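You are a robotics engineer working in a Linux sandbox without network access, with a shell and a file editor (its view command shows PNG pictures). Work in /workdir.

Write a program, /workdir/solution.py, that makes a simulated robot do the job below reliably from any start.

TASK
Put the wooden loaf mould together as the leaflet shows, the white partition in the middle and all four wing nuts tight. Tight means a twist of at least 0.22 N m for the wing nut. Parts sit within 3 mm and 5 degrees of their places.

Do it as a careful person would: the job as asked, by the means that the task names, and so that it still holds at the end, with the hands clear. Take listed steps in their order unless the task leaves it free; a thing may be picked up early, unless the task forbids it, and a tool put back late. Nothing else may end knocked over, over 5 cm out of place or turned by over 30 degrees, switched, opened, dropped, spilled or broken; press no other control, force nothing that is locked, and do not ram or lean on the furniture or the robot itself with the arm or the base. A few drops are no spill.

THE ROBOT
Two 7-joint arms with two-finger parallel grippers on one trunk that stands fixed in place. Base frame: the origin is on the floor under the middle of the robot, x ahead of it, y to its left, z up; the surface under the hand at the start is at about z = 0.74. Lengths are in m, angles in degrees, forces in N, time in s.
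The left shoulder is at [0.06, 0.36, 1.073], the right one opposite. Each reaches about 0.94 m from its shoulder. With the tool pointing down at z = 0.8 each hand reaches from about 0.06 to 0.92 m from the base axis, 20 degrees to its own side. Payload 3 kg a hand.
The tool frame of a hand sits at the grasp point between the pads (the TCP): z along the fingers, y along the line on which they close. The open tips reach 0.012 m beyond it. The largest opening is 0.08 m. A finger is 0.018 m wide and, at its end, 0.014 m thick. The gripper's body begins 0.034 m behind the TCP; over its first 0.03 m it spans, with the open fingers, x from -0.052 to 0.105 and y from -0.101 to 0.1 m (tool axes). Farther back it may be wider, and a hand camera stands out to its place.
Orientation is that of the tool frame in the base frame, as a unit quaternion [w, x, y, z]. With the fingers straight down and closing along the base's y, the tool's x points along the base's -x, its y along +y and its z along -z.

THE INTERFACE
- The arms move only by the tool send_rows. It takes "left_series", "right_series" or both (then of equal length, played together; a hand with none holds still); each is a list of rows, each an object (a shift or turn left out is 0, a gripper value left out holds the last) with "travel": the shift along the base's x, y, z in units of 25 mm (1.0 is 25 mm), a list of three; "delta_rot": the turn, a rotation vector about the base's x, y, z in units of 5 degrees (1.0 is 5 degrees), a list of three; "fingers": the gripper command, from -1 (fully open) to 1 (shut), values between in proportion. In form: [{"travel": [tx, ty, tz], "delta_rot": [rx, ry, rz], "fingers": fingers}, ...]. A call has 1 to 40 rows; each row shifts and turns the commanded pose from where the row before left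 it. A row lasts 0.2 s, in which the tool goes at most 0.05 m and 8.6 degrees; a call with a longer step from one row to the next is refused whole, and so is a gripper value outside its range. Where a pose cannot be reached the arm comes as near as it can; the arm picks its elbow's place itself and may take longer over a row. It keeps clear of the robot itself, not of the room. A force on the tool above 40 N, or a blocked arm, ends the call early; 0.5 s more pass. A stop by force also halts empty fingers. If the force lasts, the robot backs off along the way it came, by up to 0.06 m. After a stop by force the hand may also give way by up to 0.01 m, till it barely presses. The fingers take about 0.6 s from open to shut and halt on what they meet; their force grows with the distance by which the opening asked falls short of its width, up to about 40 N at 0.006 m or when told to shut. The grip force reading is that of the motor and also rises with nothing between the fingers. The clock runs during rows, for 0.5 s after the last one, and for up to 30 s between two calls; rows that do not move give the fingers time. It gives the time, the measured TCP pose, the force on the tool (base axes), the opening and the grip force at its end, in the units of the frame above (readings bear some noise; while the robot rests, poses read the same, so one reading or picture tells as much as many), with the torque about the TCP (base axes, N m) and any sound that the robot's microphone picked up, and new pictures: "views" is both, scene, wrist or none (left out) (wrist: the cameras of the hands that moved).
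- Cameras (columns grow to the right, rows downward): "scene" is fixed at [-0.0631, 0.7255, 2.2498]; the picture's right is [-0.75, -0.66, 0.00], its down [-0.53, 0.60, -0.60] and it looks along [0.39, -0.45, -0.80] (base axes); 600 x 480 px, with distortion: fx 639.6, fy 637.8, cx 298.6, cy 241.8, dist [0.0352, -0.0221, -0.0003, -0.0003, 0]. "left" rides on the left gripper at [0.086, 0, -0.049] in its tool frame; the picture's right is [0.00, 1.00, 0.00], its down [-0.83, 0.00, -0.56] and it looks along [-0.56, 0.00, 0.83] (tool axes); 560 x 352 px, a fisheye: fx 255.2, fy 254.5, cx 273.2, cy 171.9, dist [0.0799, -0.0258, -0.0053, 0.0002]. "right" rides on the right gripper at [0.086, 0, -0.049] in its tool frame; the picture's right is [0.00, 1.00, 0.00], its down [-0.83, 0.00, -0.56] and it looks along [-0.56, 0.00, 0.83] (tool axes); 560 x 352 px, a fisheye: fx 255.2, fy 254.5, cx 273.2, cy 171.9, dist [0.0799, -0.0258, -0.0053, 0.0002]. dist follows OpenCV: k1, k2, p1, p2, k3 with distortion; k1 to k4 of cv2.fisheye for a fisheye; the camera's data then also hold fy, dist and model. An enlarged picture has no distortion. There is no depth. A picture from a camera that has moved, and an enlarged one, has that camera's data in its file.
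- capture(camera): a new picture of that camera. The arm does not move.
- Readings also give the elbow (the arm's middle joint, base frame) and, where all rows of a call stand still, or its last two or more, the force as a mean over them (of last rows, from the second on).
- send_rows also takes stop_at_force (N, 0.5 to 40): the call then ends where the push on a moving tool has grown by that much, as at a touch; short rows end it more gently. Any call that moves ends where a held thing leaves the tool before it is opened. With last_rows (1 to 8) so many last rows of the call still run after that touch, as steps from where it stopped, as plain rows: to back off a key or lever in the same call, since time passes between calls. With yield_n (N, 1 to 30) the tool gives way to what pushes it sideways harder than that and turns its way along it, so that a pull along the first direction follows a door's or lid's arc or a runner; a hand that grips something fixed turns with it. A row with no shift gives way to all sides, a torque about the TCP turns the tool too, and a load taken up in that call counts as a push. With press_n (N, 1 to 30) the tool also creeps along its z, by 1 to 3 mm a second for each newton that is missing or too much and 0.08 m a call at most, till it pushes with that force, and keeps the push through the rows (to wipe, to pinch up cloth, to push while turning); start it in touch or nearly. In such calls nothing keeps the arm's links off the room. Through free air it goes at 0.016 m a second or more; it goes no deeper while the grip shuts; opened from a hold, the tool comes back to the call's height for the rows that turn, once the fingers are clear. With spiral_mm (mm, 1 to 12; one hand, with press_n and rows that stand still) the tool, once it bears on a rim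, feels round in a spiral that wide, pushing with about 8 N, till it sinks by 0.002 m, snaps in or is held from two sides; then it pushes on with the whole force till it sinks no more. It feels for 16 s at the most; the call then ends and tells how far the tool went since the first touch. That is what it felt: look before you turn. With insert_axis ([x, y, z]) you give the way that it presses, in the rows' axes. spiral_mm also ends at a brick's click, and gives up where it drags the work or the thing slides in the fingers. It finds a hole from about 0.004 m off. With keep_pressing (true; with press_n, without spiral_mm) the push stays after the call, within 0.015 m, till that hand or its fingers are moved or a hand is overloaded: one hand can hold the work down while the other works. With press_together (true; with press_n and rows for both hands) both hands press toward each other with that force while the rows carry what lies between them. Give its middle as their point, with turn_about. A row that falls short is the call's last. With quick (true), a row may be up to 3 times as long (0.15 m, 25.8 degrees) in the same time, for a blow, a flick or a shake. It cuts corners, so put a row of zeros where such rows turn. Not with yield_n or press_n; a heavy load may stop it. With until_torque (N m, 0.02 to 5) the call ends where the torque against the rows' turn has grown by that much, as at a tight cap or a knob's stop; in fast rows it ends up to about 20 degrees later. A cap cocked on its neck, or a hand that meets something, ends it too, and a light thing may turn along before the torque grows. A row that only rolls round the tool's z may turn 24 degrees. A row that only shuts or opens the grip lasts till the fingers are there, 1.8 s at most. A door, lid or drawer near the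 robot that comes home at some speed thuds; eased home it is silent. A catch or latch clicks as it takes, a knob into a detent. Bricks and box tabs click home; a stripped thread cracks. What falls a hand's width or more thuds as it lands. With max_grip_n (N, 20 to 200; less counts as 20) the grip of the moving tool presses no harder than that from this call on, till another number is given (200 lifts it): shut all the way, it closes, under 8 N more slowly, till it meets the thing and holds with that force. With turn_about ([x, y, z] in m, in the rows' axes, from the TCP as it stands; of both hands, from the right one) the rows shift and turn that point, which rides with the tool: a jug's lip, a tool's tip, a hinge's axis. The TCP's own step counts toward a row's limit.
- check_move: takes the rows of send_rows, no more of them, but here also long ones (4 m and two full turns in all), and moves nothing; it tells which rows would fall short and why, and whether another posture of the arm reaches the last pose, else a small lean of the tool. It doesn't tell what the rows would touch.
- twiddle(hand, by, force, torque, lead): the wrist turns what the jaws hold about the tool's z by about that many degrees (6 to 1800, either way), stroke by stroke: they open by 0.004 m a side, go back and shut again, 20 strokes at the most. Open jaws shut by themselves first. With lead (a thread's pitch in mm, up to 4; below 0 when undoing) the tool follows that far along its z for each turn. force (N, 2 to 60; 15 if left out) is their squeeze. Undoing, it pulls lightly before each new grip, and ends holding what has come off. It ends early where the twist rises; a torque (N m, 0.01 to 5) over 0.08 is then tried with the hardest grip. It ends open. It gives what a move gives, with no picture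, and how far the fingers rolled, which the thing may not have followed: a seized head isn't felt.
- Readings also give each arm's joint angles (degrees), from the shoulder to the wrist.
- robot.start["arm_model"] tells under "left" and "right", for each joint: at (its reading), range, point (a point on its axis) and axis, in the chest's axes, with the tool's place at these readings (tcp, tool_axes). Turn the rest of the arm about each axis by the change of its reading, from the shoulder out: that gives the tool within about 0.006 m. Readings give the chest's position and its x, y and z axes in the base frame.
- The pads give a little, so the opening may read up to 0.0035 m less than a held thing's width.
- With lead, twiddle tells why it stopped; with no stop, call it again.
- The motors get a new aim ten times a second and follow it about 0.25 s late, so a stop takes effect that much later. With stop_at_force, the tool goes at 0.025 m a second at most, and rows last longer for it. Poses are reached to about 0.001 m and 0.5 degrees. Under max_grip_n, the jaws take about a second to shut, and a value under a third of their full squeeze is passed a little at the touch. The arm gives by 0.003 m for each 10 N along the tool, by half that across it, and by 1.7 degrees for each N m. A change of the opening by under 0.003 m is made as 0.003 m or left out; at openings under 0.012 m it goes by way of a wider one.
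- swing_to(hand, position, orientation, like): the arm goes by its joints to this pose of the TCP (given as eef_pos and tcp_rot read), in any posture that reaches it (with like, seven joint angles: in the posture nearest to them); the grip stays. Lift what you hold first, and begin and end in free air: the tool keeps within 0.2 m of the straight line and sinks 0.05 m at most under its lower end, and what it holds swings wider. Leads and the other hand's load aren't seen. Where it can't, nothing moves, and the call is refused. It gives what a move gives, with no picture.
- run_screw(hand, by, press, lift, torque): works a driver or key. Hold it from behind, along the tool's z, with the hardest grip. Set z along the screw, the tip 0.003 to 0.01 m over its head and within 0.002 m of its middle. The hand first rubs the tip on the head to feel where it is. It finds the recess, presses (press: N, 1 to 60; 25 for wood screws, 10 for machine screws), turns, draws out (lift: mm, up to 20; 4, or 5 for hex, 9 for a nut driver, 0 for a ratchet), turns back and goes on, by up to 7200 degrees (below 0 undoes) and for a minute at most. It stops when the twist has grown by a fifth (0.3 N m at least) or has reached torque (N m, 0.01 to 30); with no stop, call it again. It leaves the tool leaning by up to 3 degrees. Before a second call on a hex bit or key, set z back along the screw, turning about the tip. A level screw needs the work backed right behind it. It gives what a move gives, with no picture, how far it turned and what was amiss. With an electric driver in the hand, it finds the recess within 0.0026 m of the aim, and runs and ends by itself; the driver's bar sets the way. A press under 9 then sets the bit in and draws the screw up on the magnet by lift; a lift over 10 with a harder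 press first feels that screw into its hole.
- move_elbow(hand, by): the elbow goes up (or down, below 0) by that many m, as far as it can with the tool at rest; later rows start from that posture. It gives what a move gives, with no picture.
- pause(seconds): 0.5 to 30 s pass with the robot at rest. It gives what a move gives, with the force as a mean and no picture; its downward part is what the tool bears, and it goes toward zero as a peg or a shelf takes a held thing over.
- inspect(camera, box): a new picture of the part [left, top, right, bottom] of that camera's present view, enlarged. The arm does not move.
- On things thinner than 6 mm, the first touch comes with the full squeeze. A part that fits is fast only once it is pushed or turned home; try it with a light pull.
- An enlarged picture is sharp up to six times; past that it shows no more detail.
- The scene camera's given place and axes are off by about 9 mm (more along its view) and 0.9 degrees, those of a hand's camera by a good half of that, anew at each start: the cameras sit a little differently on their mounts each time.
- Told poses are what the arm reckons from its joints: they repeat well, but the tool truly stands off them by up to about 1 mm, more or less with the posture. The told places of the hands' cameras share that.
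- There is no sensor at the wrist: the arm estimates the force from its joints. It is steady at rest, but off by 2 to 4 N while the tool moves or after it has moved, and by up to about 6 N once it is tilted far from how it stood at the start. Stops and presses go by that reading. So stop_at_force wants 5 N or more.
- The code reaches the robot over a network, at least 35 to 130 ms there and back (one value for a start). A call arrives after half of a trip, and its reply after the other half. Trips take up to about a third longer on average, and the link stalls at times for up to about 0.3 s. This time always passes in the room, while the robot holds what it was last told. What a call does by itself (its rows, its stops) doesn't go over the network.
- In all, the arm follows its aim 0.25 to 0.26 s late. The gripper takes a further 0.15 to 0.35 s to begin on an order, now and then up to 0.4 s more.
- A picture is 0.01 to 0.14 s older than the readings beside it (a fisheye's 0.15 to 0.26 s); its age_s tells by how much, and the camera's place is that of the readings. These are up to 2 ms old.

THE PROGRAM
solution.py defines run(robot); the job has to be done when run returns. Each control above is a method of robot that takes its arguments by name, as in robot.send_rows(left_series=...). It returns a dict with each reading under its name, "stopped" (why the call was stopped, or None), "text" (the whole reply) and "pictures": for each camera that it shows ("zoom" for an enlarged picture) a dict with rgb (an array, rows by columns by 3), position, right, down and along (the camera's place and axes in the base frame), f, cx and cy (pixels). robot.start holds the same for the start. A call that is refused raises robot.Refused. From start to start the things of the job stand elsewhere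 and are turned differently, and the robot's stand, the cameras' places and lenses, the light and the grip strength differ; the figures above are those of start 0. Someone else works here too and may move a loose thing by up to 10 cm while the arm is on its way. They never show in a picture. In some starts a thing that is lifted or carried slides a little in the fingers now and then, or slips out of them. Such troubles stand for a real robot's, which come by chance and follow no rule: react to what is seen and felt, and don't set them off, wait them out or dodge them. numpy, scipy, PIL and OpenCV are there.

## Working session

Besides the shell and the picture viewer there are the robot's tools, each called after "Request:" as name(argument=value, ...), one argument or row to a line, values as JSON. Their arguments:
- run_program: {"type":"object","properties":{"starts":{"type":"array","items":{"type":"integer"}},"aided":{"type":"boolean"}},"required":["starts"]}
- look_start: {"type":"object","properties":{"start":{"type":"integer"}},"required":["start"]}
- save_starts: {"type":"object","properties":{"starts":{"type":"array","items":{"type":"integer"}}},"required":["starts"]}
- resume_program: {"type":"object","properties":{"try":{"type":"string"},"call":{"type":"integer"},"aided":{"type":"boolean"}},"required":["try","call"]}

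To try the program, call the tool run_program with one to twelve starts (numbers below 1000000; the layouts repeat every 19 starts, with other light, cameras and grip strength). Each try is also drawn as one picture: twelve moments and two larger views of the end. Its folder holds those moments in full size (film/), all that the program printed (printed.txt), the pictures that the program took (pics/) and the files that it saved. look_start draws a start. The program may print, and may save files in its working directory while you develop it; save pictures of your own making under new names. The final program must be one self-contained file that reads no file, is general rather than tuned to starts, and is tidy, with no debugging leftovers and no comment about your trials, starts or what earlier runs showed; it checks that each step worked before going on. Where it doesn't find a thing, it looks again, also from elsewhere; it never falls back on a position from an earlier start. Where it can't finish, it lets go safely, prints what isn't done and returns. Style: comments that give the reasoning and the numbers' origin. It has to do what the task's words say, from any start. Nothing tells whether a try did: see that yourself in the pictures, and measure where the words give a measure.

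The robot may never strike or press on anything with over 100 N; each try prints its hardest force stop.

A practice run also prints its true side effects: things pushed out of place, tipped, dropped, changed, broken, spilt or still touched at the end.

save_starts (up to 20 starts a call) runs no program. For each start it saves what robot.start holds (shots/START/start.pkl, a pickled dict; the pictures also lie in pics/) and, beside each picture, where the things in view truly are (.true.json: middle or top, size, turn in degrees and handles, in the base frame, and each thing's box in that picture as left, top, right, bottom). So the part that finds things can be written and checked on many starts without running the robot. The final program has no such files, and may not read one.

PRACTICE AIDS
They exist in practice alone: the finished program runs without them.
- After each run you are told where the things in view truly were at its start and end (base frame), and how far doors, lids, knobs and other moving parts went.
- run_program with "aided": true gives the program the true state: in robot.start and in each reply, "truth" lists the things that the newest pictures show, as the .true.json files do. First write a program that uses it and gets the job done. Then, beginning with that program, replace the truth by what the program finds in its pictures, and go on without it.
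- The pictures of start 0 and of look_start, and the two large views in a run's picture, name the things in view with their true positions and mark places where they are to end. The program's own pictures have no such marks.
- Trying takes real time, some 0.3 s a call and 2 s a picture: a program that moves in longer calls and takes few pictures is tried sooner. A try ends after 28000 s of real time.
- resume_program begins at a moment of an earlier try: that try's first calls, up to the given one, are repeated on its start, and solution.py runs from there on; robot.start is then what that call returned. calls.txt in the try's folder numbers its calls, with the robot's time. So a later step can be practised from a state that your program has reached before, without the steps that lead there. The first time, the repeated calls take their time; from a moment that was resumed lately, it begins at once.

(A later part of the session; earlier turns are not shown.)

```bash
cd /workdir; cat src/11_boxes.py src/12_fit.py src/13_parts.py src/15_cal.py
```

```text
class Boxes:
    """A body as boxes, each given by its low and high corner, to keep things clear of each other."""
    def __init__(self, *corners):
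        corners = np.reshape(np.array(corners, float), (-1, 2, 3))
        self.middle, self.half = corners.mean(1), np.abs(corners[:, 1] - corners[:, 0]) / 2
        self.axes = np.tile(np.eye(3), (len(corners), 1, 1))  # as rows

    def at(self, pose):
        moved = Boxes()
        moved.middle, moved.half, moved.axes = pose(self.middle), self.half, self.axes @ pose.R.T
        return moved

    def widened(self, by):
        """Upright boxes, made wider to all sides but no higher."""
        wide = self.at(Pose())
        wide.half = self.half + [by, by, 0]
        return wide

    def __add__(self, other):
        both = Boxes()
        both.middle, both.half, both.axes = (np.concatenate([getattr(self, name), getattr(other, name)])
                                             for name in ('middle', 'half', 'axes'))
        return both

    def gap(self, other, far=0.03):
        """The least gap to another body, up to far and below 0 if they overlap: by separating axes."""
        spans = [np.einsum('nij,ni->nj', np.abs(body.axes), body.half) for body in (self, other)]
        apart = other.middle - self.middle[:, None]
        i, j = np.nonzero((np.abs(apart) - spans[0][:, None] - spans[1]).max(2) < far)
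        a, b = self.axes[i], other.axes[j]
        ways = np.concatenate([a, b, unit(np.cross(a[:, :, None], b[:, None]).reshape(-1, 9, 3) + 1e-9)], 1)
        reach = sum(np.abs(ways @ axes.transpose(0, 2, 1)) @ half[..., None]
                    for axes, half in ((a, self.half[i]), (b, other.half[j])))
        return float((np.abs(ways @ apart[i, j][..., None]) - reach).max(1).min(initial=far))


def rod(a, b, radius):
    """A box round the line from a to b."""
    return Boxes([(-radius,) * 3, (radius, radius, np.linalg.norm(b - a) + radius)]).at(facing(a, b))


def finger_corners(opening):
    """Both fingers in the tool frame: the pad, the slanting shank, the root."""
    return [np.sort([[-x, s * (opening / 2 + y0), z0], [x, s * (opening / 2 + y1), z1]], 0) for s in (-1, 1)
            for x, y0, y1, z0, z1 in ((0.009, 0, 0.014, -0.007, 0.0124), (0.009, 0.007, 0.02, -0.016, -0.007),
                                      (0.011, 0.011, 0.027, -0.04, -0.016))]


# The gripper's body, rounded toward the fingers, the wrist's last link and the camera.
HAND = (Boxes([(-0.04, -0.101, -0.045), (0.04, 0.101, -0.034)], [(-0.052, -0.101, -0.13), (0.052, 0.101, -0.045)],
              [(-0.05, -0.05, -0.3), (0.05, 0.05, -0.13)])
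        + Boxes([(-0.03, -0.011, -0.06), (0.03, 0.03, 0.002)]).at(Pose(CAMERA, MOUNT)))
class Shape:
    """A thing as the edges that it shows and the convex solids that hide them."""
    def __init__(self, spacing, *corners):
        self.spacing, self.cones, self.solids = spacing, [], []
        self.body = Boxes(*corners)
        self.marks = np.zeros((0, 4, 3))  # point, tangent and the normals of the two faces that meet

    def edge(self, a, b, face, other=None, spacing=None):
        a, b = np.array(a, float), np.array(b, float)
        n = max(1, int(round(np.linalg.norm(b - a) / (spacing or self.spacing))))
        rest = [unit(b - a), face, face if other is None else other]
        self.marks = np.r_[self.marks, [[a + (b - a) * (i + 0.5) / n, *rest] for i in range(n)]]

    def ring(self, centre, radius, face, rim=False, n=16):
        """A level circle: a hole's mouth, or with rim a round body's edge."""
        for a in np.arange(n) * 2 * np.pi / n:
            out = np.array([np.cos(a), np.sin(a), 0])
            self.marks = np.r_[self.marks, [[centre + radius * out, np.cross(Z, out), face, out if rim else face]]]

    def solid(self, normals, points):
        normals = unit(np.array(normals, float))
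        self.solids.append((normals, (normals * points).sum(1)))

    def block(self, low, high):
        self.solid([X, Y, Z, -X, -Y, -Z], np.array([high] * 3 + [low] * 3, float))

    def box(self, low, high, skip=()):
        """A box with its twelve edges, less those between the pairs of faces in skip."""
        ends = np.array([low, high], float)
        for i, j, k in ((0, 1, 2), (1, 2, 0), (2, 0, 1)):
            for u in (0, 1):
                for v in (0, 1):
                    if {'-+'[u] + 'xyz'[j], '-+'[v] + 'xyz'[k]} not in skip:
                        line = ends.copy()
                        line[:, j], line[:, k] = ends[u, j], ends[v, k]
                        self.edge(*line, np.eye(3)[j] * (2 * u - 1), np.eye(3)[k] * (2 * v - 1))
        self.block(low, high)

    def add(self, other, pose):
        """Take in another shape that stands upright at this pose."""
        self.marks = np.r_[self.marks, other.marks @ pose.R.T + np.outer([1, 0, 0, 0], pose.p)]
        self.cones += [(pose(foot), *sizes) for foot, *sizes in other.cones]
        self.solids += [(n @ pose.R.T, offsets + n @ pose.R.T @ pose.p) for n, offsets in other.solids]
        self.body += other.body.at(pose)

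    def hides(self, points, eye, margin):
        """Which points the solids, grown by margin, hide from the eye (all in the shape's frame)."""
        hidden = np.zeros(len(points), bool)
        for normals, offsets in self.solids:
            out, rate = points @ normals.T - offsets - margin, (eye - points) @ normals.T
            at = -out / np.where(np.abs(rate) < 1e-9, 1e-9, rate)
            enter = np.where(rate <= -1e-9, at, 0).max(1, initial=0)
            hidden |= enter < np.where(rate > -1e-9, at, 1).min(1, initial=1)
        return hidden

    def seen_from(self, eye):
        """Points and tangents of the edges that show from there, outlines of round parts included."""
        points, tangents, face, other = self.marks.transpose(1, 0, 2)
        sight = unit(eye - points)
        keep = ((face * sight).sum(1) > 0.03) | ((other * sight).sum(1) > 0.03)
        points, tangents = [points[keep]], [tangents[keep]]
        for foot, r0, height, r1, n in self.cones:
            d = eye - foot
            cosine = (r0 + (r1 - r0) * d[2] / height) / (np.hypot(d[0], d[1]) + 1e-9)
            if abs(cosine) < 0.95:
                for side in (-1, 1):
                    a = np.arctan2(d[1], d[0]) + side * np.arccos(cosine)
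                    out = np.array([np.cos(a), np.sin(a), 0])
                    run = (r1 - r0) * out + height * Z
                    points.append(foot + r0 * out + np.outer((np.arange(n) + 0.5) / n, run))
                    tangents.append(np.tile(unit(run), (n, 1)))
        points, tangents = np.concatenate(points), np.concatenate(tangents)
        keep = ~self.hides(points, eye, -0.0002) & (np.abs((tangents * unit(eye - points)).sum(1)) < 0.96)
        return points[keep], tangents[keep]


def finger_shape(opening):
    shape = Shape(0.002)
    for low, high in finger_corners(opening):
        shape.block(low, high)
    return shape


def in_the_open(view, points, others=(), fingers=True):
    """Which points the view shows, past the fingers and the other (shape, pose) pairs."""
    ok = view.inside(points)
    screens = list(others) + ([(finger_shape(view.opening), view.tool)] if fingers and view.tool else [])
    for shape, pose in screens:
        back = pose.inv()
        ok &= ~shape.hides(back(points), back(view.p), 0.0006)
    return ok


def find_edges(view, points, tangents, reach):
    """Look across each expected edge, reach (m) either way, for a step in colour.

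    Gives the found pixel, the edge's normal there, metres per pixel and the step's strength (0 to 1).
    """
    uv = view.project(points)
    along = unit(view.project(points + 1e-4 * tangents) - uv)
    across = along[:, ::-1] * [1, -1]
    scale = np.linalg.norm(points - view.p, axis=1) / view.f[0]
    step = np.maximum(reach / scale / 8, 0.3)
    tones, blur = view.tones(np.median(step) * 0.9)
    offsets = np.arange(-10, 11)[:, None, None] * step[:, None, None, None] * across[:, None, None]
    spread = np.array([-1.5, 0, 1.5])[:, None] * blur * along[:, None, None]
    profile = sample(tones, uv[:, None, None] + offsets + spread).mean(2)
    rise = np.linalg.norm(profile[:, 2:] - profile[:, :-2], axis=2) / (2 * step[:, None]) * blur
    low, mid, high = rise[:, :-2], rise[:, 1:-1], rise[:, 2:]
    strength = mid ** 2 / (mid ** 2 + 0.04 ** 2) * ((mid >= low) & (mid > high))  # grain gives about 0.01
    k = (strength * mid ** 0.25 * np.exp(-(np.arange(-8, 9) / 8) ** 2)).argmax(1)
    low, mid, high, strength = (a[np.arange(len(k)), k] for a in (low, mid, high, strength))
    peak = (k - 8 + np.clip((low - high) / (2 * (low - 2 * mid + high) - 1e-9), -0.5, 0.5)) * step
    return uv + peak[:, None] * across, across, scale, strength


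def edge_sightings(shape, pose, views, reach, others=(), fingers=True):
    sightings = []
    for view in views:
        points, tangents = shape.seen_from(pose.inv()(view.p))
        keep = in_the_open(view, pose(points), others, fingers)
        if keep.sum() > 3:
            found = find_edges(view, pose(points[keep]), tangents[keep] @ pose.R.T, reach)
            sightings.append((view, points[keep], *found))
    return sightings


def edge_misses(sightings, pose):
    """How far (m) each expected edge lies off the found one."""
    return np.concatenate([((view.project(pose(points)) - uv) * across).sum(1) * scale
                           for view, points, uv, across, scale, _ in sightings])


def nudged(pose, change):
    return Pose(pose.p + change[:3], cv2.Rodrigues(np.array(change[3:], float))[0] @ pose.R)


def fit(shape, pose, views, reaches, slack, others=(), axes=np.eye(3)):
    """Draw the shape's edges onto those in the views, looking less far each round.

    slack: how far the pose may well be off, in m along and degrees about the axes.
    Gives the pose, the share of its edges that were found in place, and their number.
    """
    axes = np.kron(np.eye(2), axes)
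    stiff = axes @ np.diag(np.r_[slack[:3], np.radians(slack[3:])] ** -2.0) @ axes.T
    prior = pose
    for reach in reaches:
        sightings = edge_sightings(shape, pose, views, reach, others)
        if not sightings:
            return pose, 0.0, 0
        scale, strength = (np.concatenate([s[i] for s in sightings]) for i in (4, 5))
        noise = np.maximum(0.3 * reach, 0.6 * scale)
        miss = edge_misses(sightings, pose)
        J = np.array([edge_misses(sightings, nudged(pose, e * 1e-5)) - miss for e in np.eye(6)]).T / 1e-5
        off = np.r_[pose.p - prior.p, np.radians(rotvec(pose.R @ prior.R.T))]
        change = np.zeros(6)
        for _ in range(4):
            # Neighbouring points on an edge share their errors, so each counts as a third.
            weight = strength / (1 + ((miss + J @ change) / noise) ** 2) ** 2 / noise ** 2 / 3
            change = -np.linalg.solve(J.T @ (J * weight[:, None]) + stiff, J.T @ (weight * miss) + stiff @ off)
        pose = nudged(pose, change)
    agree = strength * np.exp(-((miss + J @ change) / (1.5 * noise)) ** 2)
    return pose, float(agree.mean()), len(agree)




# The parts, as measured in enlarged pictures (m). Each frame lies in the middle of the part's foot.
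TABLE, BOARD, BASE_TOP, STUD_TOP = 0.74, 0.746, 0.757, 0.832
HEIGHT, SIDE_HALF, WALL_HALF = 0.066, np.array([0.135, 0.012]), np.array([0.045, 0.005])
BASE_HALF, BOARD_HALF = np.array([0.145, 0.07]), np.array([0.155, 0.11])
SIDE_TOP = BASE_TOP + HEIGHT
STUD_X, STUD_Y, GROOVE_X = 0.118, 0.052, 0.096
STUDS = np.array([[x * STUD_X, y * STUD_Y, STUD_TOP - TABLE] for y in (-1, 1) for x in (-1, 1)])


def base_shape(board=True, foot=BASE_TOP):
    """The base's board and its studs, from the height foot on."""
    plank = [*-BASE_HALF, 0], [*BASE_HALF, BASE_TOP - TABLE]
    shape = Shape(0.008, plank, *[(top * [1, 1, 0] - 0.003 * (X + Y), top + 0.003 * (X + Y)) for top in STUDS])
    if board:
        shape.box(*plank)
    for x, y, z in STUDS:
        length = STUD_TOP - foot - 0.002
        shape.cones.append((np.array([x, y, foot - TABLE + 0.001]), 0.003, length, 0.003, 4 + int(length / 0.012)))
        shape.ring([x, y, z], 0.0021, Z, n=8)
    return shape


def stud_shape():
    """What shows of a stud above a side; its frame lies in the stud's top."""
    shape = Shape(0.001)
    shape.cones.append((-0.0085 * Z, 0.003, 0.0072, 0.003, 8))
    shape.ring(0 * Z, 0.0021, Z, n=12)
    return shape


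def side_shape():
    """A side; its grooves are in its +y face."""
    shape = Shape(0.008, [(*-SIDE_HALF, 0), (*SIDE_HALF, HEIGHT)])
    (x, y), top, half, floor = SIDE_HALF, HEIGHT, 0.0055, SIDE_HALF[1] - 0.006
    shape.edge([-x, -y, top], [x, -y, top], Z, -Y)
    shape.block([-x, -y, 0], [x, floor, top])
    ends = [-x] + [g + s * half for g in (-GROOVE_X, 0, GROOVE_X) for s in (-1, 1)] + [x]
    for a, b in zip(ends[::2], ends[1::2]):
        shape.edge([a, y, top], [b, y, top], Z, Y)
        shape.block([a, 0, 0], [b, y, top])
    for a, b in zip(ends[1::2], ends[2::2]):
        shape.edge([a, floor, top], [b, floor, top], Z, Y, 0.004)
        for at, face in ((a, X), (b, -X)):
            shape.edge([at, floor, top], [at, y, top], Z, face, 0.003)
            shape.edge([at, y, 0.014], [at, y, top], Y, face, 0.016)
    for s in (-1, 1):
        shape.edge([s * x, -y, top], [s * x, y, top], Z, s * X, 0.004)
        shape.ring([s * STUD_X, 0, top - 0.0001], 0.0038, Z, n=12)
        for t in (-1, 1):
            shape.edge([s * x, t * y, 0], [s * x, t * y, top], s * X, t * Y)
    return shape


def wall_shape():
    """An end wall or the partition, with its length along x."""
    shape = Shape(0.005, [(*-WALL_HALF, 0), (*WALL_HALF, HEIGHT)])
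    shape.box([*-WALL_HALF, 0], [*WALL_HALF, HEIGHT], [{'-z', s} for s in ('-x', '+x', '-y', '+y')])
    return shape


def board_shape(slots, pegs, plank=True):
    """A parts board: four cleats round each slot for a wall, and pegs for nuts; both given by their y."""
    top = BOARD - TABLE
    cleats = [np.sort([[x - 0.009, y + s * 0.0055, top], [x + 0.009, y + s * 0.0125, top + 0.012]], 0)
              for y in slots for x in (0.012, 0.068) for s in (-1, 1)]
    pins = [((-0.108, y - 0.003, top), (-0.102, y + 0.003, top + 0.009)) for y in pegs]
    shape = Shape(0.008 if plank else 0.005, [(*-BOARD_HALF, 0), (*BOARD_HALF, top)], *cleats, *pins)
    for corners in cleats:
        shape.box(*corners, [{'-z', s} for s in ('-x', '+x', '-y', '+y')])
    for y in pegs:
        shape.cones.append((np.array([-0.105, y, top]), 0.0025, 0.008, 0.0025, 3))
    if plank:
        shape.box([*-BOARD_HALF, 0], [*BOARD_HALF, top], [{'-z', s} for s in ('-x', '+x', '-y', '+y')])
    return shape


WING = np.array([[6.9, 2.8], [10.9, 4.4], [17.2, 11.2], [17.6, 16.4], [14.5, 19.2], [9.7, 17.5], [5.8, 11.6]]) / 1000
BOSS = (0.0075, 0.0112, 0.006)  # radius at the foot, height, radius at the top
NUT_MIDDLE = 0.010 * Z


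def nut_shape(wing=WING, boss=BOSS, half=0.0017):
    """A wing nut: z from its seat to its wings, x along them. The wings' outline is radius, height."""
    shape = Shape(0.0016, [(-0.007, -0.007, 0), (0.007, 0.007, 0.0112)], [(-0.0176, -0.0017, 0.009), (0.0176, 0.0017, 0.019)],
                  [(-0.012, -0.0017, 0.004), (0.012, 0.0017, 0.009)])
    r0, height, r1 = boss
    shape.ring(0 * Z, r0, -Z, rim=True, n=24)
    shape.ring(0 * Z, 0.0043, -Z, n=12)
    shape.ring(height * Z, r1, Z, rim=True, n=20)
    shape.ring(height * Z, 0.0033, Z, n=8)
    shape.cones.append((0 * Z, r0, height, r1, 7))
    round_ = [turn(Z, a) for a in range(0, 360, 30)]
    shape.solid([Z, -Z] + [R @ [height, 0, r0 - r1] for R in round_],
                [height * Z, 0 * Z] + [R @ [0.97 * r0, 0, 0] for R in round_])
    for s in (-1, 1):
        corners = np.array([[s * r, 0, z] for r, z in wing])
        rims = unit(np.cross(np.diff(corners, axis=0), -s * Y))
        for face in (Y, -Y):
            for a, b, rim in zip(corners, np.roll(corners, -1, 0), [*rims, face]):
                shape.edge(a + half * face, b + half * face, face, rim)
        shape.solid([*rims, Y, -Y, -s * X], [*corners[:-1], half * Y, -half * Y, s * 0.005 * X])
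    return shape


def all_round(shape):
    """A side or wall with the edges of its foot too, which show once it has fallen over."""
    whole, foot = Shape(1), shape.marks[shape.marks[:, 0, 2] > HEIGHT - 0.001]
    whole.add(shape, Pose())
    whole.marks = np.r_[whole.marks, foot * [1, 1, -1] + np.outer([HEIGHT, 0, 0, 0], Z)]
    return whole


BASE, STUD, SIDE, WALL, NUT = base_shape(), stud_shape(), side_shape(), wall_shape(), nut_shape()
WHOLE = {shape: all_round(shape) for shape in (SIDE, WALL)}
MIDDLE = HEIGHT / 2 * Z
LUMP = Shape(1, [(-0.017, -0.017, 0), (0.017, 0.017, 0.02)])  # a nut not yet looked at closely
BOARDS = [board_shape([0.03], [0.065, -0.005]), board_shape([-0.005, -0.075], [0.005, -0.065])]


def feature_pairs(views):
    """Features matched between views: both views' numbers and both rays."""
    sift = cv2.SIFT_create(contrastThreshold=0.015, enable_precise_upscale=True)
    found = []
    for view in views:
        keys, looks = sift.detectAndCompute(cv2.cvtColor(view.rgb, cv2.COLOR_RGB2GRAY), None)
        found.append((view.bearing(np.array([k.pt for k in keys])), looks))
    pairs = []
    for i, (rays_i, looks_i) in enumerate(found):
        for j, (rays_j, looks_j) in enumerate(found[:i]):
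            for best, second in cv2.BFMatcher().knnMatch(looks_i, looks_j, k=2):
                a, b = rays_i[best.queryIdx], rays_j[best.trainIdx]
                if best.distance < 0.78 * second.distance and a @ b < 0.9999:  # else it rides with the hand
                    pairs.append([i, j, *a, *b])
    pairs = np.array(pairs)
    return pairs[:, 0].astype(int), pairs[:, 1].astype(int), pairs[:, 2:5], pairs[:, 5:8]


def cross_rays(views, pairs):
    """For each pair of rays: the angle by which they miss, their meeting point and its least range."""
    i, j, a, b = pairs
    places, axes = np.array([v.p for v in views]), np.array([v.R for v in views])
    a, b = np.einsum('nij,nj->ni', axes[i], a), np.einsum('nij,nj->ni', axes[j], b)
    base, normal = places[j] - places[i], np.cross(a, b)
    square = (normal ** 2).sum(1) + 1e-12
    range_a, range_b = [(np.cross(base, ray) * normal).sum(1) / square for ray in (b, a)]
    miss = (base * normal).sum(1) / np.sqrt(square) / np.hypot(range_a, range_b)
    return miss, places[i] + a * range_a[:, None], np.minimum(range_a, range_b)


def pad_shape(opening):
    """Where each black pad borders on its white finger, and its far edge; in the tool frame."""
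    shape = Shape(0.001)
    for s in (-1, 1):
        for a, b in (((9.0, 9.43, 8.5), (9.0, 9.43, -6.33)), ((9.0, 8.03, -6.33), (-7.68, 8.03, -6.33)),
                     ((-7.68, 2, -6.33), (-7.68, 7, -6.33))):
            shape.edge(*((np.array(end) / 1000 + opening / 2 * Y) * [1, s, 1] for end in (a, b)), X)
    return shape


def pad_shift(pads, views):
    """The shift (tool axes, within 6 mm) at which the pads' edges part black from white best."""
    points, tangents = pads.marks[:, 0], pads.marks[:, 1]
    outward = np.where(np.abs(tangents[:, 1:2]) > 0.9, -X, np.sign(points[:, 1:2]) * Y) * 0.0006
    shifts = np.mgrid[-6:6.1:0.6, -6:6.1:0.6, -6:6.1:0.6].reshape(3, -1).T / 1000
    contrast = 0
    for view in views:
        seen = view.inside(view.tool(points))
        white, black = (sample(view.tones(1.6)[0][..., 1], view.project(view.tool(
            (points + s * outward)[seen] + shifts[:, None]))) for s in (1, -1))
        contrast = contrast + np.minimum(white - black, 0.6).sum(1)
    return shifts[contrast.argmax()]


def calibrate(views, pad_views):
    """The mount's error (shift, turn; camera axes), and the points that the views have in common.

    Matched rays have to meet, which tells the turn well; the pads, 0.1 m off, then tell the shift.
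    """
    pairs = feature_pairs(views)
    miss, points, near = cross_rays([v.correct(np.zeros(6)) for v in views], pairs)
    keep = (np.abs(miss) < 0.06) & (near > 0.12) & (near < 0.9) & (points[:, 2] < 1.03)
    pairs = [part[keep] for part in pairs]
    tool, pads, sightings = pad_views[0].tool, pad_shape(pad_views[0].opening), []

    def misses(fix):
        for view in views + pad_views:
            view.correct(fix)
        return np.r_[cross_rays(views, pairs)[0], 8 * edge_misses(sightings, tool) if sightings else []]

    fix = np.zeros(6)
    for scale, reach in ((0.015, 0), (0.004, 0), (0.001, 0), (0.003, 0.001), (0.001, 0.0004)):
        if reach and not sightings:
            fix[:3] -= MOUNT.T @ pad_shift(pads, pad_views)
            misses(fix)
        if reach:
            sightings = edge_sightings(pads, tool, pad_views, reach, fingers=False)
        fix = least_squares(misses, fix, loss='cauchy', f_scale=scale, x_scale=[1e-3] * 3 + [3e-3] * 3).x
        misses(fix)
    miss, points, _ = cross_rays(views, pairs)
    if (np.abs(miss) < 0.002).sum() < 60 or not sightings or np.median(np.abs(edge_misses(sightings, tool))) > 0.0002:
        raise Trouble('the hand camera could not be calibrated')
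    return fix, points[np.abs(miss) < 0.002]
```

```bash
cd /workdir; cat src/16_nutfind.py src/17_find.py src/18_things.py src/20_kin.py
```

```text
def edge_layers(view, plane, half, cell, near=None, fine=3):
    """Edges of the picture laid onto a plane (x, y within half of its origin), in 12 layers by direction.

    Each cell tells the strongest such edge within about one cell of it, from 0 to 1.
    """
    xs, ys = ((np.arange((2 * n + 1) * fine) - (2 * n + 1) * fine // 2) * cell / fine for n in half)
    points = plane(np.stack([*np.meshgrid(xs, ys), np.zeros((len(ys), len(xs)))], -1))
    coarse = cell / fine * view.f[0] / (near or np.linalg.norm(plane.p - view.p))  # px of the picture a step
    tones = cv2.GaussianBlur(sample(view.tones(0.6 * coarse)[0], view.project(points)), (0, 0), 0.7)
    gx, gy = (cv2.Sobel(tones, cv2.CV_32F, *d, scale=max(1, 0.7 / coarse) / 8) for d in ((1, 0), (0, 1)))
    c, s = (gx * gx - gy * gy).sum(2), (2 * gx * gy).sum(2)
    power = np.hypot(c, s) + 1e-9
    strength = power / (power + 0.035 ** 2)
    layers = []
    for a in np.arange(12) * np.pi / 6:
        layer = strength * np.maximum((c * np.float32(np.cos(a)) + s * np.float32(np.sin(a))) / power, 0) ** 4
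        layer = cv2.blur(cv2.dilate(layer, np.ones((fine, fine))), (fine, fine))
        layers.append(layer[fine // 2::fine, fine // 2::fine])
    return np.array(layers)


def layer_of(tangents):
    """The layer that holds edges with these tangents (x, y)."""
    return np.round(np.arctan2(tangents[..., 0], -tangents[..., 1]) * 12 / np.pi).astype(int) % 12


class NutLooks:
    """How a nut looks from all sides, to find its pose without a guess at how it lies."""
    def __init__(self):
        k = np.arange(400) + 0.5  # evenly over the sphere, 10 degrees apart
        z, a = 1 - k / 200, k * np.pi * (1 + 5 ** 0.5)
        self.sides = np.stack([np.sqrt(1 - z * z) * np.cos(a), np.sqrt(1 - z * z) * np.sin(a), z], 1)
        looks = [np.array(NUT.seen_from(NUT_MIDDLE + 0.2 * side)) for side in self.sides]
        looks = np.array([look[:, np.linspace(0, look.shape[1] - 1, 56).astype(int)] for look in looks])
        self.points, self.tangents = looks[:, 0] - NUT_MIDDLE, looks[:, 1]
        # A half turn about its axis changes nothing, so half of the sides may face up.
        self.turns = np.array([turn(Z, yaw) @ facing(0 * Z, side).R.T for side in self.sides if side[1] > 0
                               for yaw in range(0, 360, 12)])

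    def search(self, views, guess):
        """The best poses of a nut whose middle is within 18 mm of the guess, and 7.5 mm of its height."""
        n, m = 22, 23  # cells of 1 mm for that shift, seen aslant, and for the nut itself
        places = np.mgrid[-18:19, -18:19, -7.5:8:2.5].reshape(3, -1).T / 1000 + guess
        total = np.zeros((len(self.turns), len(places)), np.float32)
        for view in views:
            plane = facing(places.mean(0), view.p)
            layers = edge_layers(view, plane, (n + m, n + m), 0.001)
            layers = (255 * np.clip(layers - 0.5 * layers.mean(0), 0, 1)).astype(np.uint8)  # clutter counts less
            windows = np.lib.stride_tricks.sliding_window_view(layers, (2 * n + 1, 2 * n + 1), (1, 2)).copy()
            R = plane.R.T @ self.turns
            side = (R[:, 2] @ self.sides.T).argmax(1)
            at = np.round(self.points[side] @ R.transpose(0, 2, 1) / 0.001).astype(int) + m
            layer = layer_of(self.tangents[side] @ R.transpose(0, 2, 1))
            scores = np.zeros((len(R), 2 * n + 1, 2 * n + 1), np.uint16)
            for i in range(at.shape[1]):
                scores += windows[layer[:, i], at[:, i, 1], at[:, i, 0]]
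            shift = np.clip(np.round(plane.inv()(places) / 0.001).astype(int) + n, 0, 2 * n)
            total += scores[:, shift[:, 1], shift[:, 0]]
        best, where = total.max(1) / (255 * 56 * len(views)), total.argmax(1)
        found = []
        for i in np.argsort(-best)[:150]:
            R = self.turns[i]
            if all(angle(R[:, 2], p.R[:, 2]) > 18 or abs(R[:, 0] @ p.R[:, 0]) < 0.95 for p in found):
                found.append(Pose(places[where[i]] - R @ NUT_MIDDLE, R))
        return found[:6]


def fit_nut(guesses, views, slack, others=(), axes=np.eye(3)):
    """The best fit of a nut from these guesses: its pose and the share of its edges found in place.

    Its edges lie so close together that a fit may catch on the wrong ones, so the best is shaken and fitted again.
    """
    fits = [fit(NUT, guess, views, (0.002, 0.0012, 0.0008, 0.0006), slack, others, axes)[:2] for guess in guesses]
    best = max(fits, key=lambda f: f[1])
    log('   find', sorted([round(f[1], 2) for f in fits])[-4:])
    for shake in np.random.default_rng(0).normal(size=(40, 6)) * np.r_[[0.0007] * 3, np.radians([4] * 3)]:
        middle = nudged(best[0] @ Pose(NUT_MIDDLE), shake)
        best = max(best, fit(NUT, middle @ Pose(-NUT_MIDDLE), views, (0.0012, 0.0008, 0.0006, 0.0006), slack, others, axes)[:2],
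                   key=lambda f: f[1])
    return best
class EdgeMap:
    """The edges that the views agree on at one height; those of other heights smear out."""
    PAD = 68  # cells; a board's corners lie 64 from its middle

    def __init__(self, views, height, middle, half, others=(), cell=0.003):
        n = (np.array(half) / cell).astype(int)
        self.cell, corner = cell, np.array(middle[:2]) - n * cell
        self.places = np.stack([*np.meshgrid(*(np.arange(2 * k + 1) * cell + c for k, c in zip(n, corner))),
                                np.full(2 * n[::-1] + 1, height)], -1)
        total = np.zeros((12, *self.places.shape[:2]), np.float32)
        count = np.full(self.places.shape[:2], 0.7)  # a cell that only one view sees counts for less
        for view in views:
            depth, under = view.p[2] - height, (view.p[:2] - corner) / cell
            low, high = (np.clip(under + s * 1.4 * depth / cell, 0, 2 * n).astype(int) for s in (-1, 1))
            k = (high - low) // 2
            if k.min() < 6:
                continue
            part = np.s_[low[1]:low[1] + 2 * k[1] + 1, low[0]:low[0] + 2 * k[0] + 1]
            points = self.places[part][::3, ::3]
            steep = unit(view.p - points)[..., 2] > 0.55
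            seen = in_the_open(view, points.reshape(-1, 3), others).reshape(steep.shape) & steep
            seen = cv2.resize(np.float32(seen), tuple(int(v) for v in 2 * k + 1))
            total[:, part[0], part[1]] += seen * edge_layers(view, Pose(self.places[part][k[1], k[0]]), k, cell, depth)
            count[part] += seen
        self.height, self.layers = height, np.float32(total / count)
        clear = 255 * np.clip(self.layers - 0.5 * self.layers.mean(0), 0, 1)  # clutter counts less
        self.padded = np.pad(clear.astype(np.uint8), ((0, 0), (self.PAD, self.PAD), (self.PAD, self.PAD)))

    def tangles(self, count):
        """Places of nut size with edges in all directions, each with its score."""
        layers = np.sort([cv2.GaussianBlur(layer, (0, 0), 0.007 / self.cell) for layer in self.layers], 0)
        score = layers[:6].mean(0)
        return [(self.places[at], score[at]) for at in peaks(score, int(0.018 / self.cell), count)]

    def rectangles(self, half, count, foot):
        """The best poses of a thing whose top has these half sizes and whose foot is at that height."""
        marks = []
        for i, along in enumerate((X, Y)):
            for t in np.linspace(-1, 1, 2 * int(half[i] / 0.012) + 5)[1:-1]:
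                marks += [(t * half[i] * along + s * half[1 - i] * (X + Y - along), along) for s in (-1, 1)]
        points, tangents = np.array(marks).transpose(1, 0, 2)
        return [pose.moved(foot * Z) for _, pose in scan([self], points, tangents, count, 180)]


def scan(maps, points, tangents, count, sweep):
    """The best shifts and yaws for these edges, each looked up in the map nearest to its height; with scores."""
    cell, (h, w) = maps[0].cell, maps[0].layers.shape[1:]
    nearest = [min(maps, key=lambda one: abs(one.height - z)).padded for z in points[:, 2]]
    best, turned = np.zeros((h, w), np.uint16), np.zeros((h, w))
    for yaw in np.arange(0, sweep, np.degrees(cell / np.abs(points[:, :2]).max())):
        R, score = turn(Z, yaw), np.zeros((h, w), np.uint16)
        cells = np.round(points @ R.T / cell).astype(int) + EdgeMap.PAD
        for layers, (i, j, _), k in zip(nearest, cells, layer_of(tangents @ R.T)):
            score += layers[k, j:j + h, i:i + w]
        turned[score > best] = yaw
        best = np.maximum(best, score)
    return [(best[at] / len(points), flat(*maps[0].places[at][:2], 0, turned[at])) for at in peaks(best, 5, count)]


def peaks(image, radius, count):
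    """The highest cells that top all others within the radius."""
    image = np.float32(image) + np.linspace(0, 1e-3, image.size, dtype=np.float32).reshape(image.shape)
    rows, columns = np.nonzero(image == cv2.dilate(image, np.ones((2 * radius + 1,) * 2, np.uint8)))
    order = np.argsort(-image[rows, columns])[:count]
    return list(zip(rows[order], columns[order]))


class Thing:
    """Something on the table, as last seen. Once it is part of the mould, seat is its pose on the base."""
    def __init__(self, name, shape, pose, support=1.0):
        self.name, self.shape, self.pose, self.support, self.seat = name, shape, pose, support, None

    @property
    def body(self):
        return self.shape.body.at(self.pose)

    @property
    def outline(self):
        """The edges to look for in a side or wall."""
        return self.shape if tilt(self.pose) < 10 else WHOLE[self.shape]


def screens(things, but=None):
    return [(thing.shape, thing.pose) for thing in things if thing is not but and thing.shape is not NUT]


def both_ways(poses):
    return [pose.turned(Z, flip) for pose in poses for flip in (0, 180)]


def best_matches(name, shapes, guesses, views, count, others):
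    """Up to count things of these shapes, fitted from the guessed poses, that keep clear of each other."""
    found = [Thing(name, shape, *fit(shape, guess, views, (0.006, 0.003, 0.0015), (0.01, 0.01, 0.004, 1, 1, 4),
                                     screens(others))[:2]) for shape in shapes for guess in guesses]
    chosen = []
    for thing in sorted(found, key=lambda t: -t.support):
        if thing.support > 0.43 and all(thing.body.gap(other.body) > -0.004 for other in chosen + others):
            chosen.append(thing)
    return chosen[:count]


def resting(shape, R, floor):
    """The pose of a side or wall in this attitude, with its middle above the origin and its lowest edge on the floor."""
    return Pose((floor + np.abs(R[2]) @ shape.body.half[0]) * Z - R @ MIDDLE, R)


def flipped(pose, axis):
    """A side or wall turned over about one of its own axes."""
    return pose @ Pose(MIDDLE, turn(axis, 180)) @ Pose(-MIDDLE)


def fallen_guesses(shape, maps, others):
    """Poses in which a side or wall seems to lie: flat on some floor, or with one edge or end raised."""
    half, lying = shape.body.half[0], turn(X, 90)
    outline = Shape(half[0] / 8)
    outline.box(MIDDLE - half, MIDDLE + half)
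    ends = np.degrees(np.arcsin(np.minimum(np.arange(0.009, 0.095, 0.009) / (2 * half[0]), 1)))
    stances = [resting(shape, lying, floor) for floor in (TABLE, BOARD, BASE_TOP, SIDE_TOP)]
    stances += [resting(shape, R, 0.744) for R in [turn(X, a) for a in (10, 22, 35, 46, 56, 65, 74, 82)]
                + [turn(Y, a) @ R for a in ends for R in ([lying, np.eye(3)] if shape is SIDE else [lying])]]
    found = []
    for stance in stances:
        points, tangents = outline.seen_from(stance.inv()(9 * Z))
        found += [(score, place @ stance) for score, place in scan(maps, stance(points), tangents @ stance.R.T, 6, 360)]
    taken = sum((other.body for other in others), Boxes())
    found = [pose for _, pose in sorted(found, key=lambda f: -f[0]) if shape.body.at(pose).gap(taken) > -0.008]
    return found[:24]


def best_fallen(name, shape, guesses, views, others):
    """The side or wall that fits best, however it lies; a list of one or none."""
    if shape is SIDE:  # the outline doesn't tell where the grooves are
        guesses = guesses + [flipped(guess, X) for guess in guesses]
    taken, best = sum((other.body for other in others), Boxes()), Thing(name, shape, None, 0.43)
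    centred = Shape(1)
    centred.add(WHOLE[shape], Pose(-MIDDLE))
    for guess in guesses:
        pose, support, count = fit(centred, guess @ Pose(MIDDLE), views, (0.006, 0.004, 0.003, 0.002, 0.0015),
                                   (0.01, 0.01, 0.01, 10, 10, 10), screens(others))
        pose = pose @ Pose(-MIDDLE)
        log('      fallen', pose(MIDDLE), pose.R[2].round(2), support, count, shape.body.at(pose).gap(taken))
        if support > best.support and count > 60 and shape.body.at(pose).gap(taken) > -0.007:
            best = Thing(name, shape, pose, support)
    return [best] if best.pose else []


def way_up(part, before):
    """A fallen part's pose, with its top where it most likely was. It hardly turns about the upright as it
    falls, and it topples the way that it was carried."""
    poses = [part.pose, flipped(part.pose, Y)]
    poses += [flipped(pose, X) for pose in poses if part.shape is WALL]
    carried = unit(part.pose(MIDDLE) - before(MIDDLE))
    return max((pose for pose in poses if tilt(pose) < 115),
               key=lambda pose: np.trace(before.R.T @ pose.R) + 0.5 * pose.R[:, 2] @ carried)


def brightness(wall, views, others):
    """The median grey value of a wall's faces and top."""
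    marks = [((x, s * WALL_HALF[1], z), s * Y) for x in (-0.03, 0, 0.03) for z in (0.03, 0.05) for s in (-1, 1)]
    points, normals = np.array(marks + [((x, 0, HEIGHT), Z) for x in (-0.03, 0, 0.03)]).transpose(1, 0, 2)
    points, normals, greys = wall.pose(points), normals @ wall.pose.R.T, []
    for view in views:
        seen = in_the_open(view, points, screens(others, wall)) & ((unit(view.p - points) * normals).sum(1) > 0.3)
        greys += list(sample(view.rgb, view.project(points))[seen].mean(1))
    return np.median(greys)


def find_leaflet(points):
    """The leaflet as a slab through the points that stand higher than any part; a list of one or none."""
    high = points[(points[:, 2] > 0.77) & (np.abs(points[:, 1]) < 0.5) & (points[:, 0] < 1.15)]
    top = high[high[:, 2] > 0.85]
    if len(top) < 8:
        return []
    best = np.zeros(len(high), bool)
    for a, b, c in top[np.random.default_rng(0).integers(len(top), size=(300, 3))]:
        near = np.abs((high - a) @ unit(np.cross(b - a, c - a) + 1e-9)) < 0.004
        best = max(best, near, key=np.sum)
    sheet = high[best]
    normal = np.linalg.svd(sheet - sheet.mean(0), full_matrices=False)[2][2]
    normal *= np.sign(normal[2])
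    across = unit(np.cross(Z, normal))
    frame = Pose(sheet.mean(0), np.array([across, np.cross(normal, across), normal]).T)
    wide = np.sort(frame.inv()(sheet)[:, 0])
    low, high = (np.array([TABLE, 1.01]) - frame.p[2]) / frame.R[2, 1]
    # The sheet is 0.42 m wide, so it can't reach farther than that from either end of its print.
    left, right = min(wide[-2] - 0.42, wide[1]), max(wide[1] + 0.42, wide[-2])
    return [Thing('leaflet', Shape(1, [(left, low, -0.1), (right, high, 0.003)]), frame)]
class Chain:
    """An arm's kinematics from robot.start['arm_model'], in the base frame."""
    REST = np.radians([0, -10, 0, 130, 0, 58, 0])  # elbow up, as the arms start

    def __init__(self, model, chest):
        self.at = np.radians(model['at'])
        short = np.outer([7, 7, 7, 2, 7, 7, 7], [1, -1])  # of the stops; near things need the elbow's whole fold
        self.low, self.high = np.radians(model['range'] + short).T
        self.point = np.array(model['point']) + chest
        self.axis = unit(np.array(model['axis']))
        self.K = np.array([np.cross(np.eye(3), a) for a in self.axis])
        self.KK = self.K @ self.K
        u, _, vt = np.linalg.svd(np.array(model['tool_axes']).T)
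        self.tool = Pose(np.array(model['tcp']) + chest, u @ vt)
        self.clockwise = np.sign(self.axis[6] @ self.tool.R[:, 2])  # the last joint's way, seen along the fingers

    def fk(self, q):
        """The tool's pose, and each joint's point and axis."""
        d = (q - self.at)[:, None, None]
        turns = np.eye(3) + np.sin(d) * self.K + (1 - np.cos(d)) * self.KK
        R, t = np.eye(3), np.zeros(3)
        points, axes = np.empty((7, 3)), np.empty((7, 3))
        for i in range(7):
            points[i], axes[i] = R @ self.point[i] + t, R @ self.axis[i]
            R = R @ turns[i]
            t = points[i] - R @ self.point[i]
        return Pose(t, R) @ self.tool, points, axes

    def forearm(self, q):
        joints = self.fk(q)[1]
        return rod(joints[3], joints[5], 0.06) + rod(joints[5], joints[6], 0.05)

    def ik(self, q, goal, rest=None, steps=40):
        """Joints near q for this pose, with the elbow drawn toward rest if given; or None."""
        q = np.array(q, float)
        for i in range(steps):
            tool, points, axes = self.fk(q)
            e = np.concatenate([goal.p - tool.p, 0.3 * cv2.Rodrigues(goal.R @ tool.R.T)[0].ravel()])
            J = np.concatenate([np.cross(axes, tool.p - points).T, 0.3 * axes.T])
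            inv = J.T @ np.linalg.inv(J @ J.T + 2e-4 * np.eye(6))
            dq = inv @ e
            if rest is not None and i < steps - 15:
                pull = 0.3 * (rest - q) * [1, 1, 1, 1, 1, 1, 0]
                dq += pull - inv @ (J @ pull)
            elif np.abs(e).max() < 2e-4:
                return q
            q = np.clip(q + dq / max(1, np.abs(dq).max() / 0.4), self.low, self.high)
        return None

    def strain(self, q):
        """How awkward a posture is: far from rest, near a stop, or nearly stretched."""
        near = np.maximum(0.25 - np.minimum(q - self.low, self.high - q), 0)
        return np.linalg.norm((q - self.REST)[:6]) + 4 * near.sum()

    def postures(self, goal):
        """Elbow-up postures that reach the pose, the easiest first."""
        found = []
        for roll in (-45, -150, 60):
            q = self.ik(np.r_[self.REST[:6], np.radians(roll)], goal, self.REST)
            if q is not None and all(np.abs(q - other).max() > 0.5 for other in found):
                found.append(q)
        return sorted(found, key=self.strain)
```

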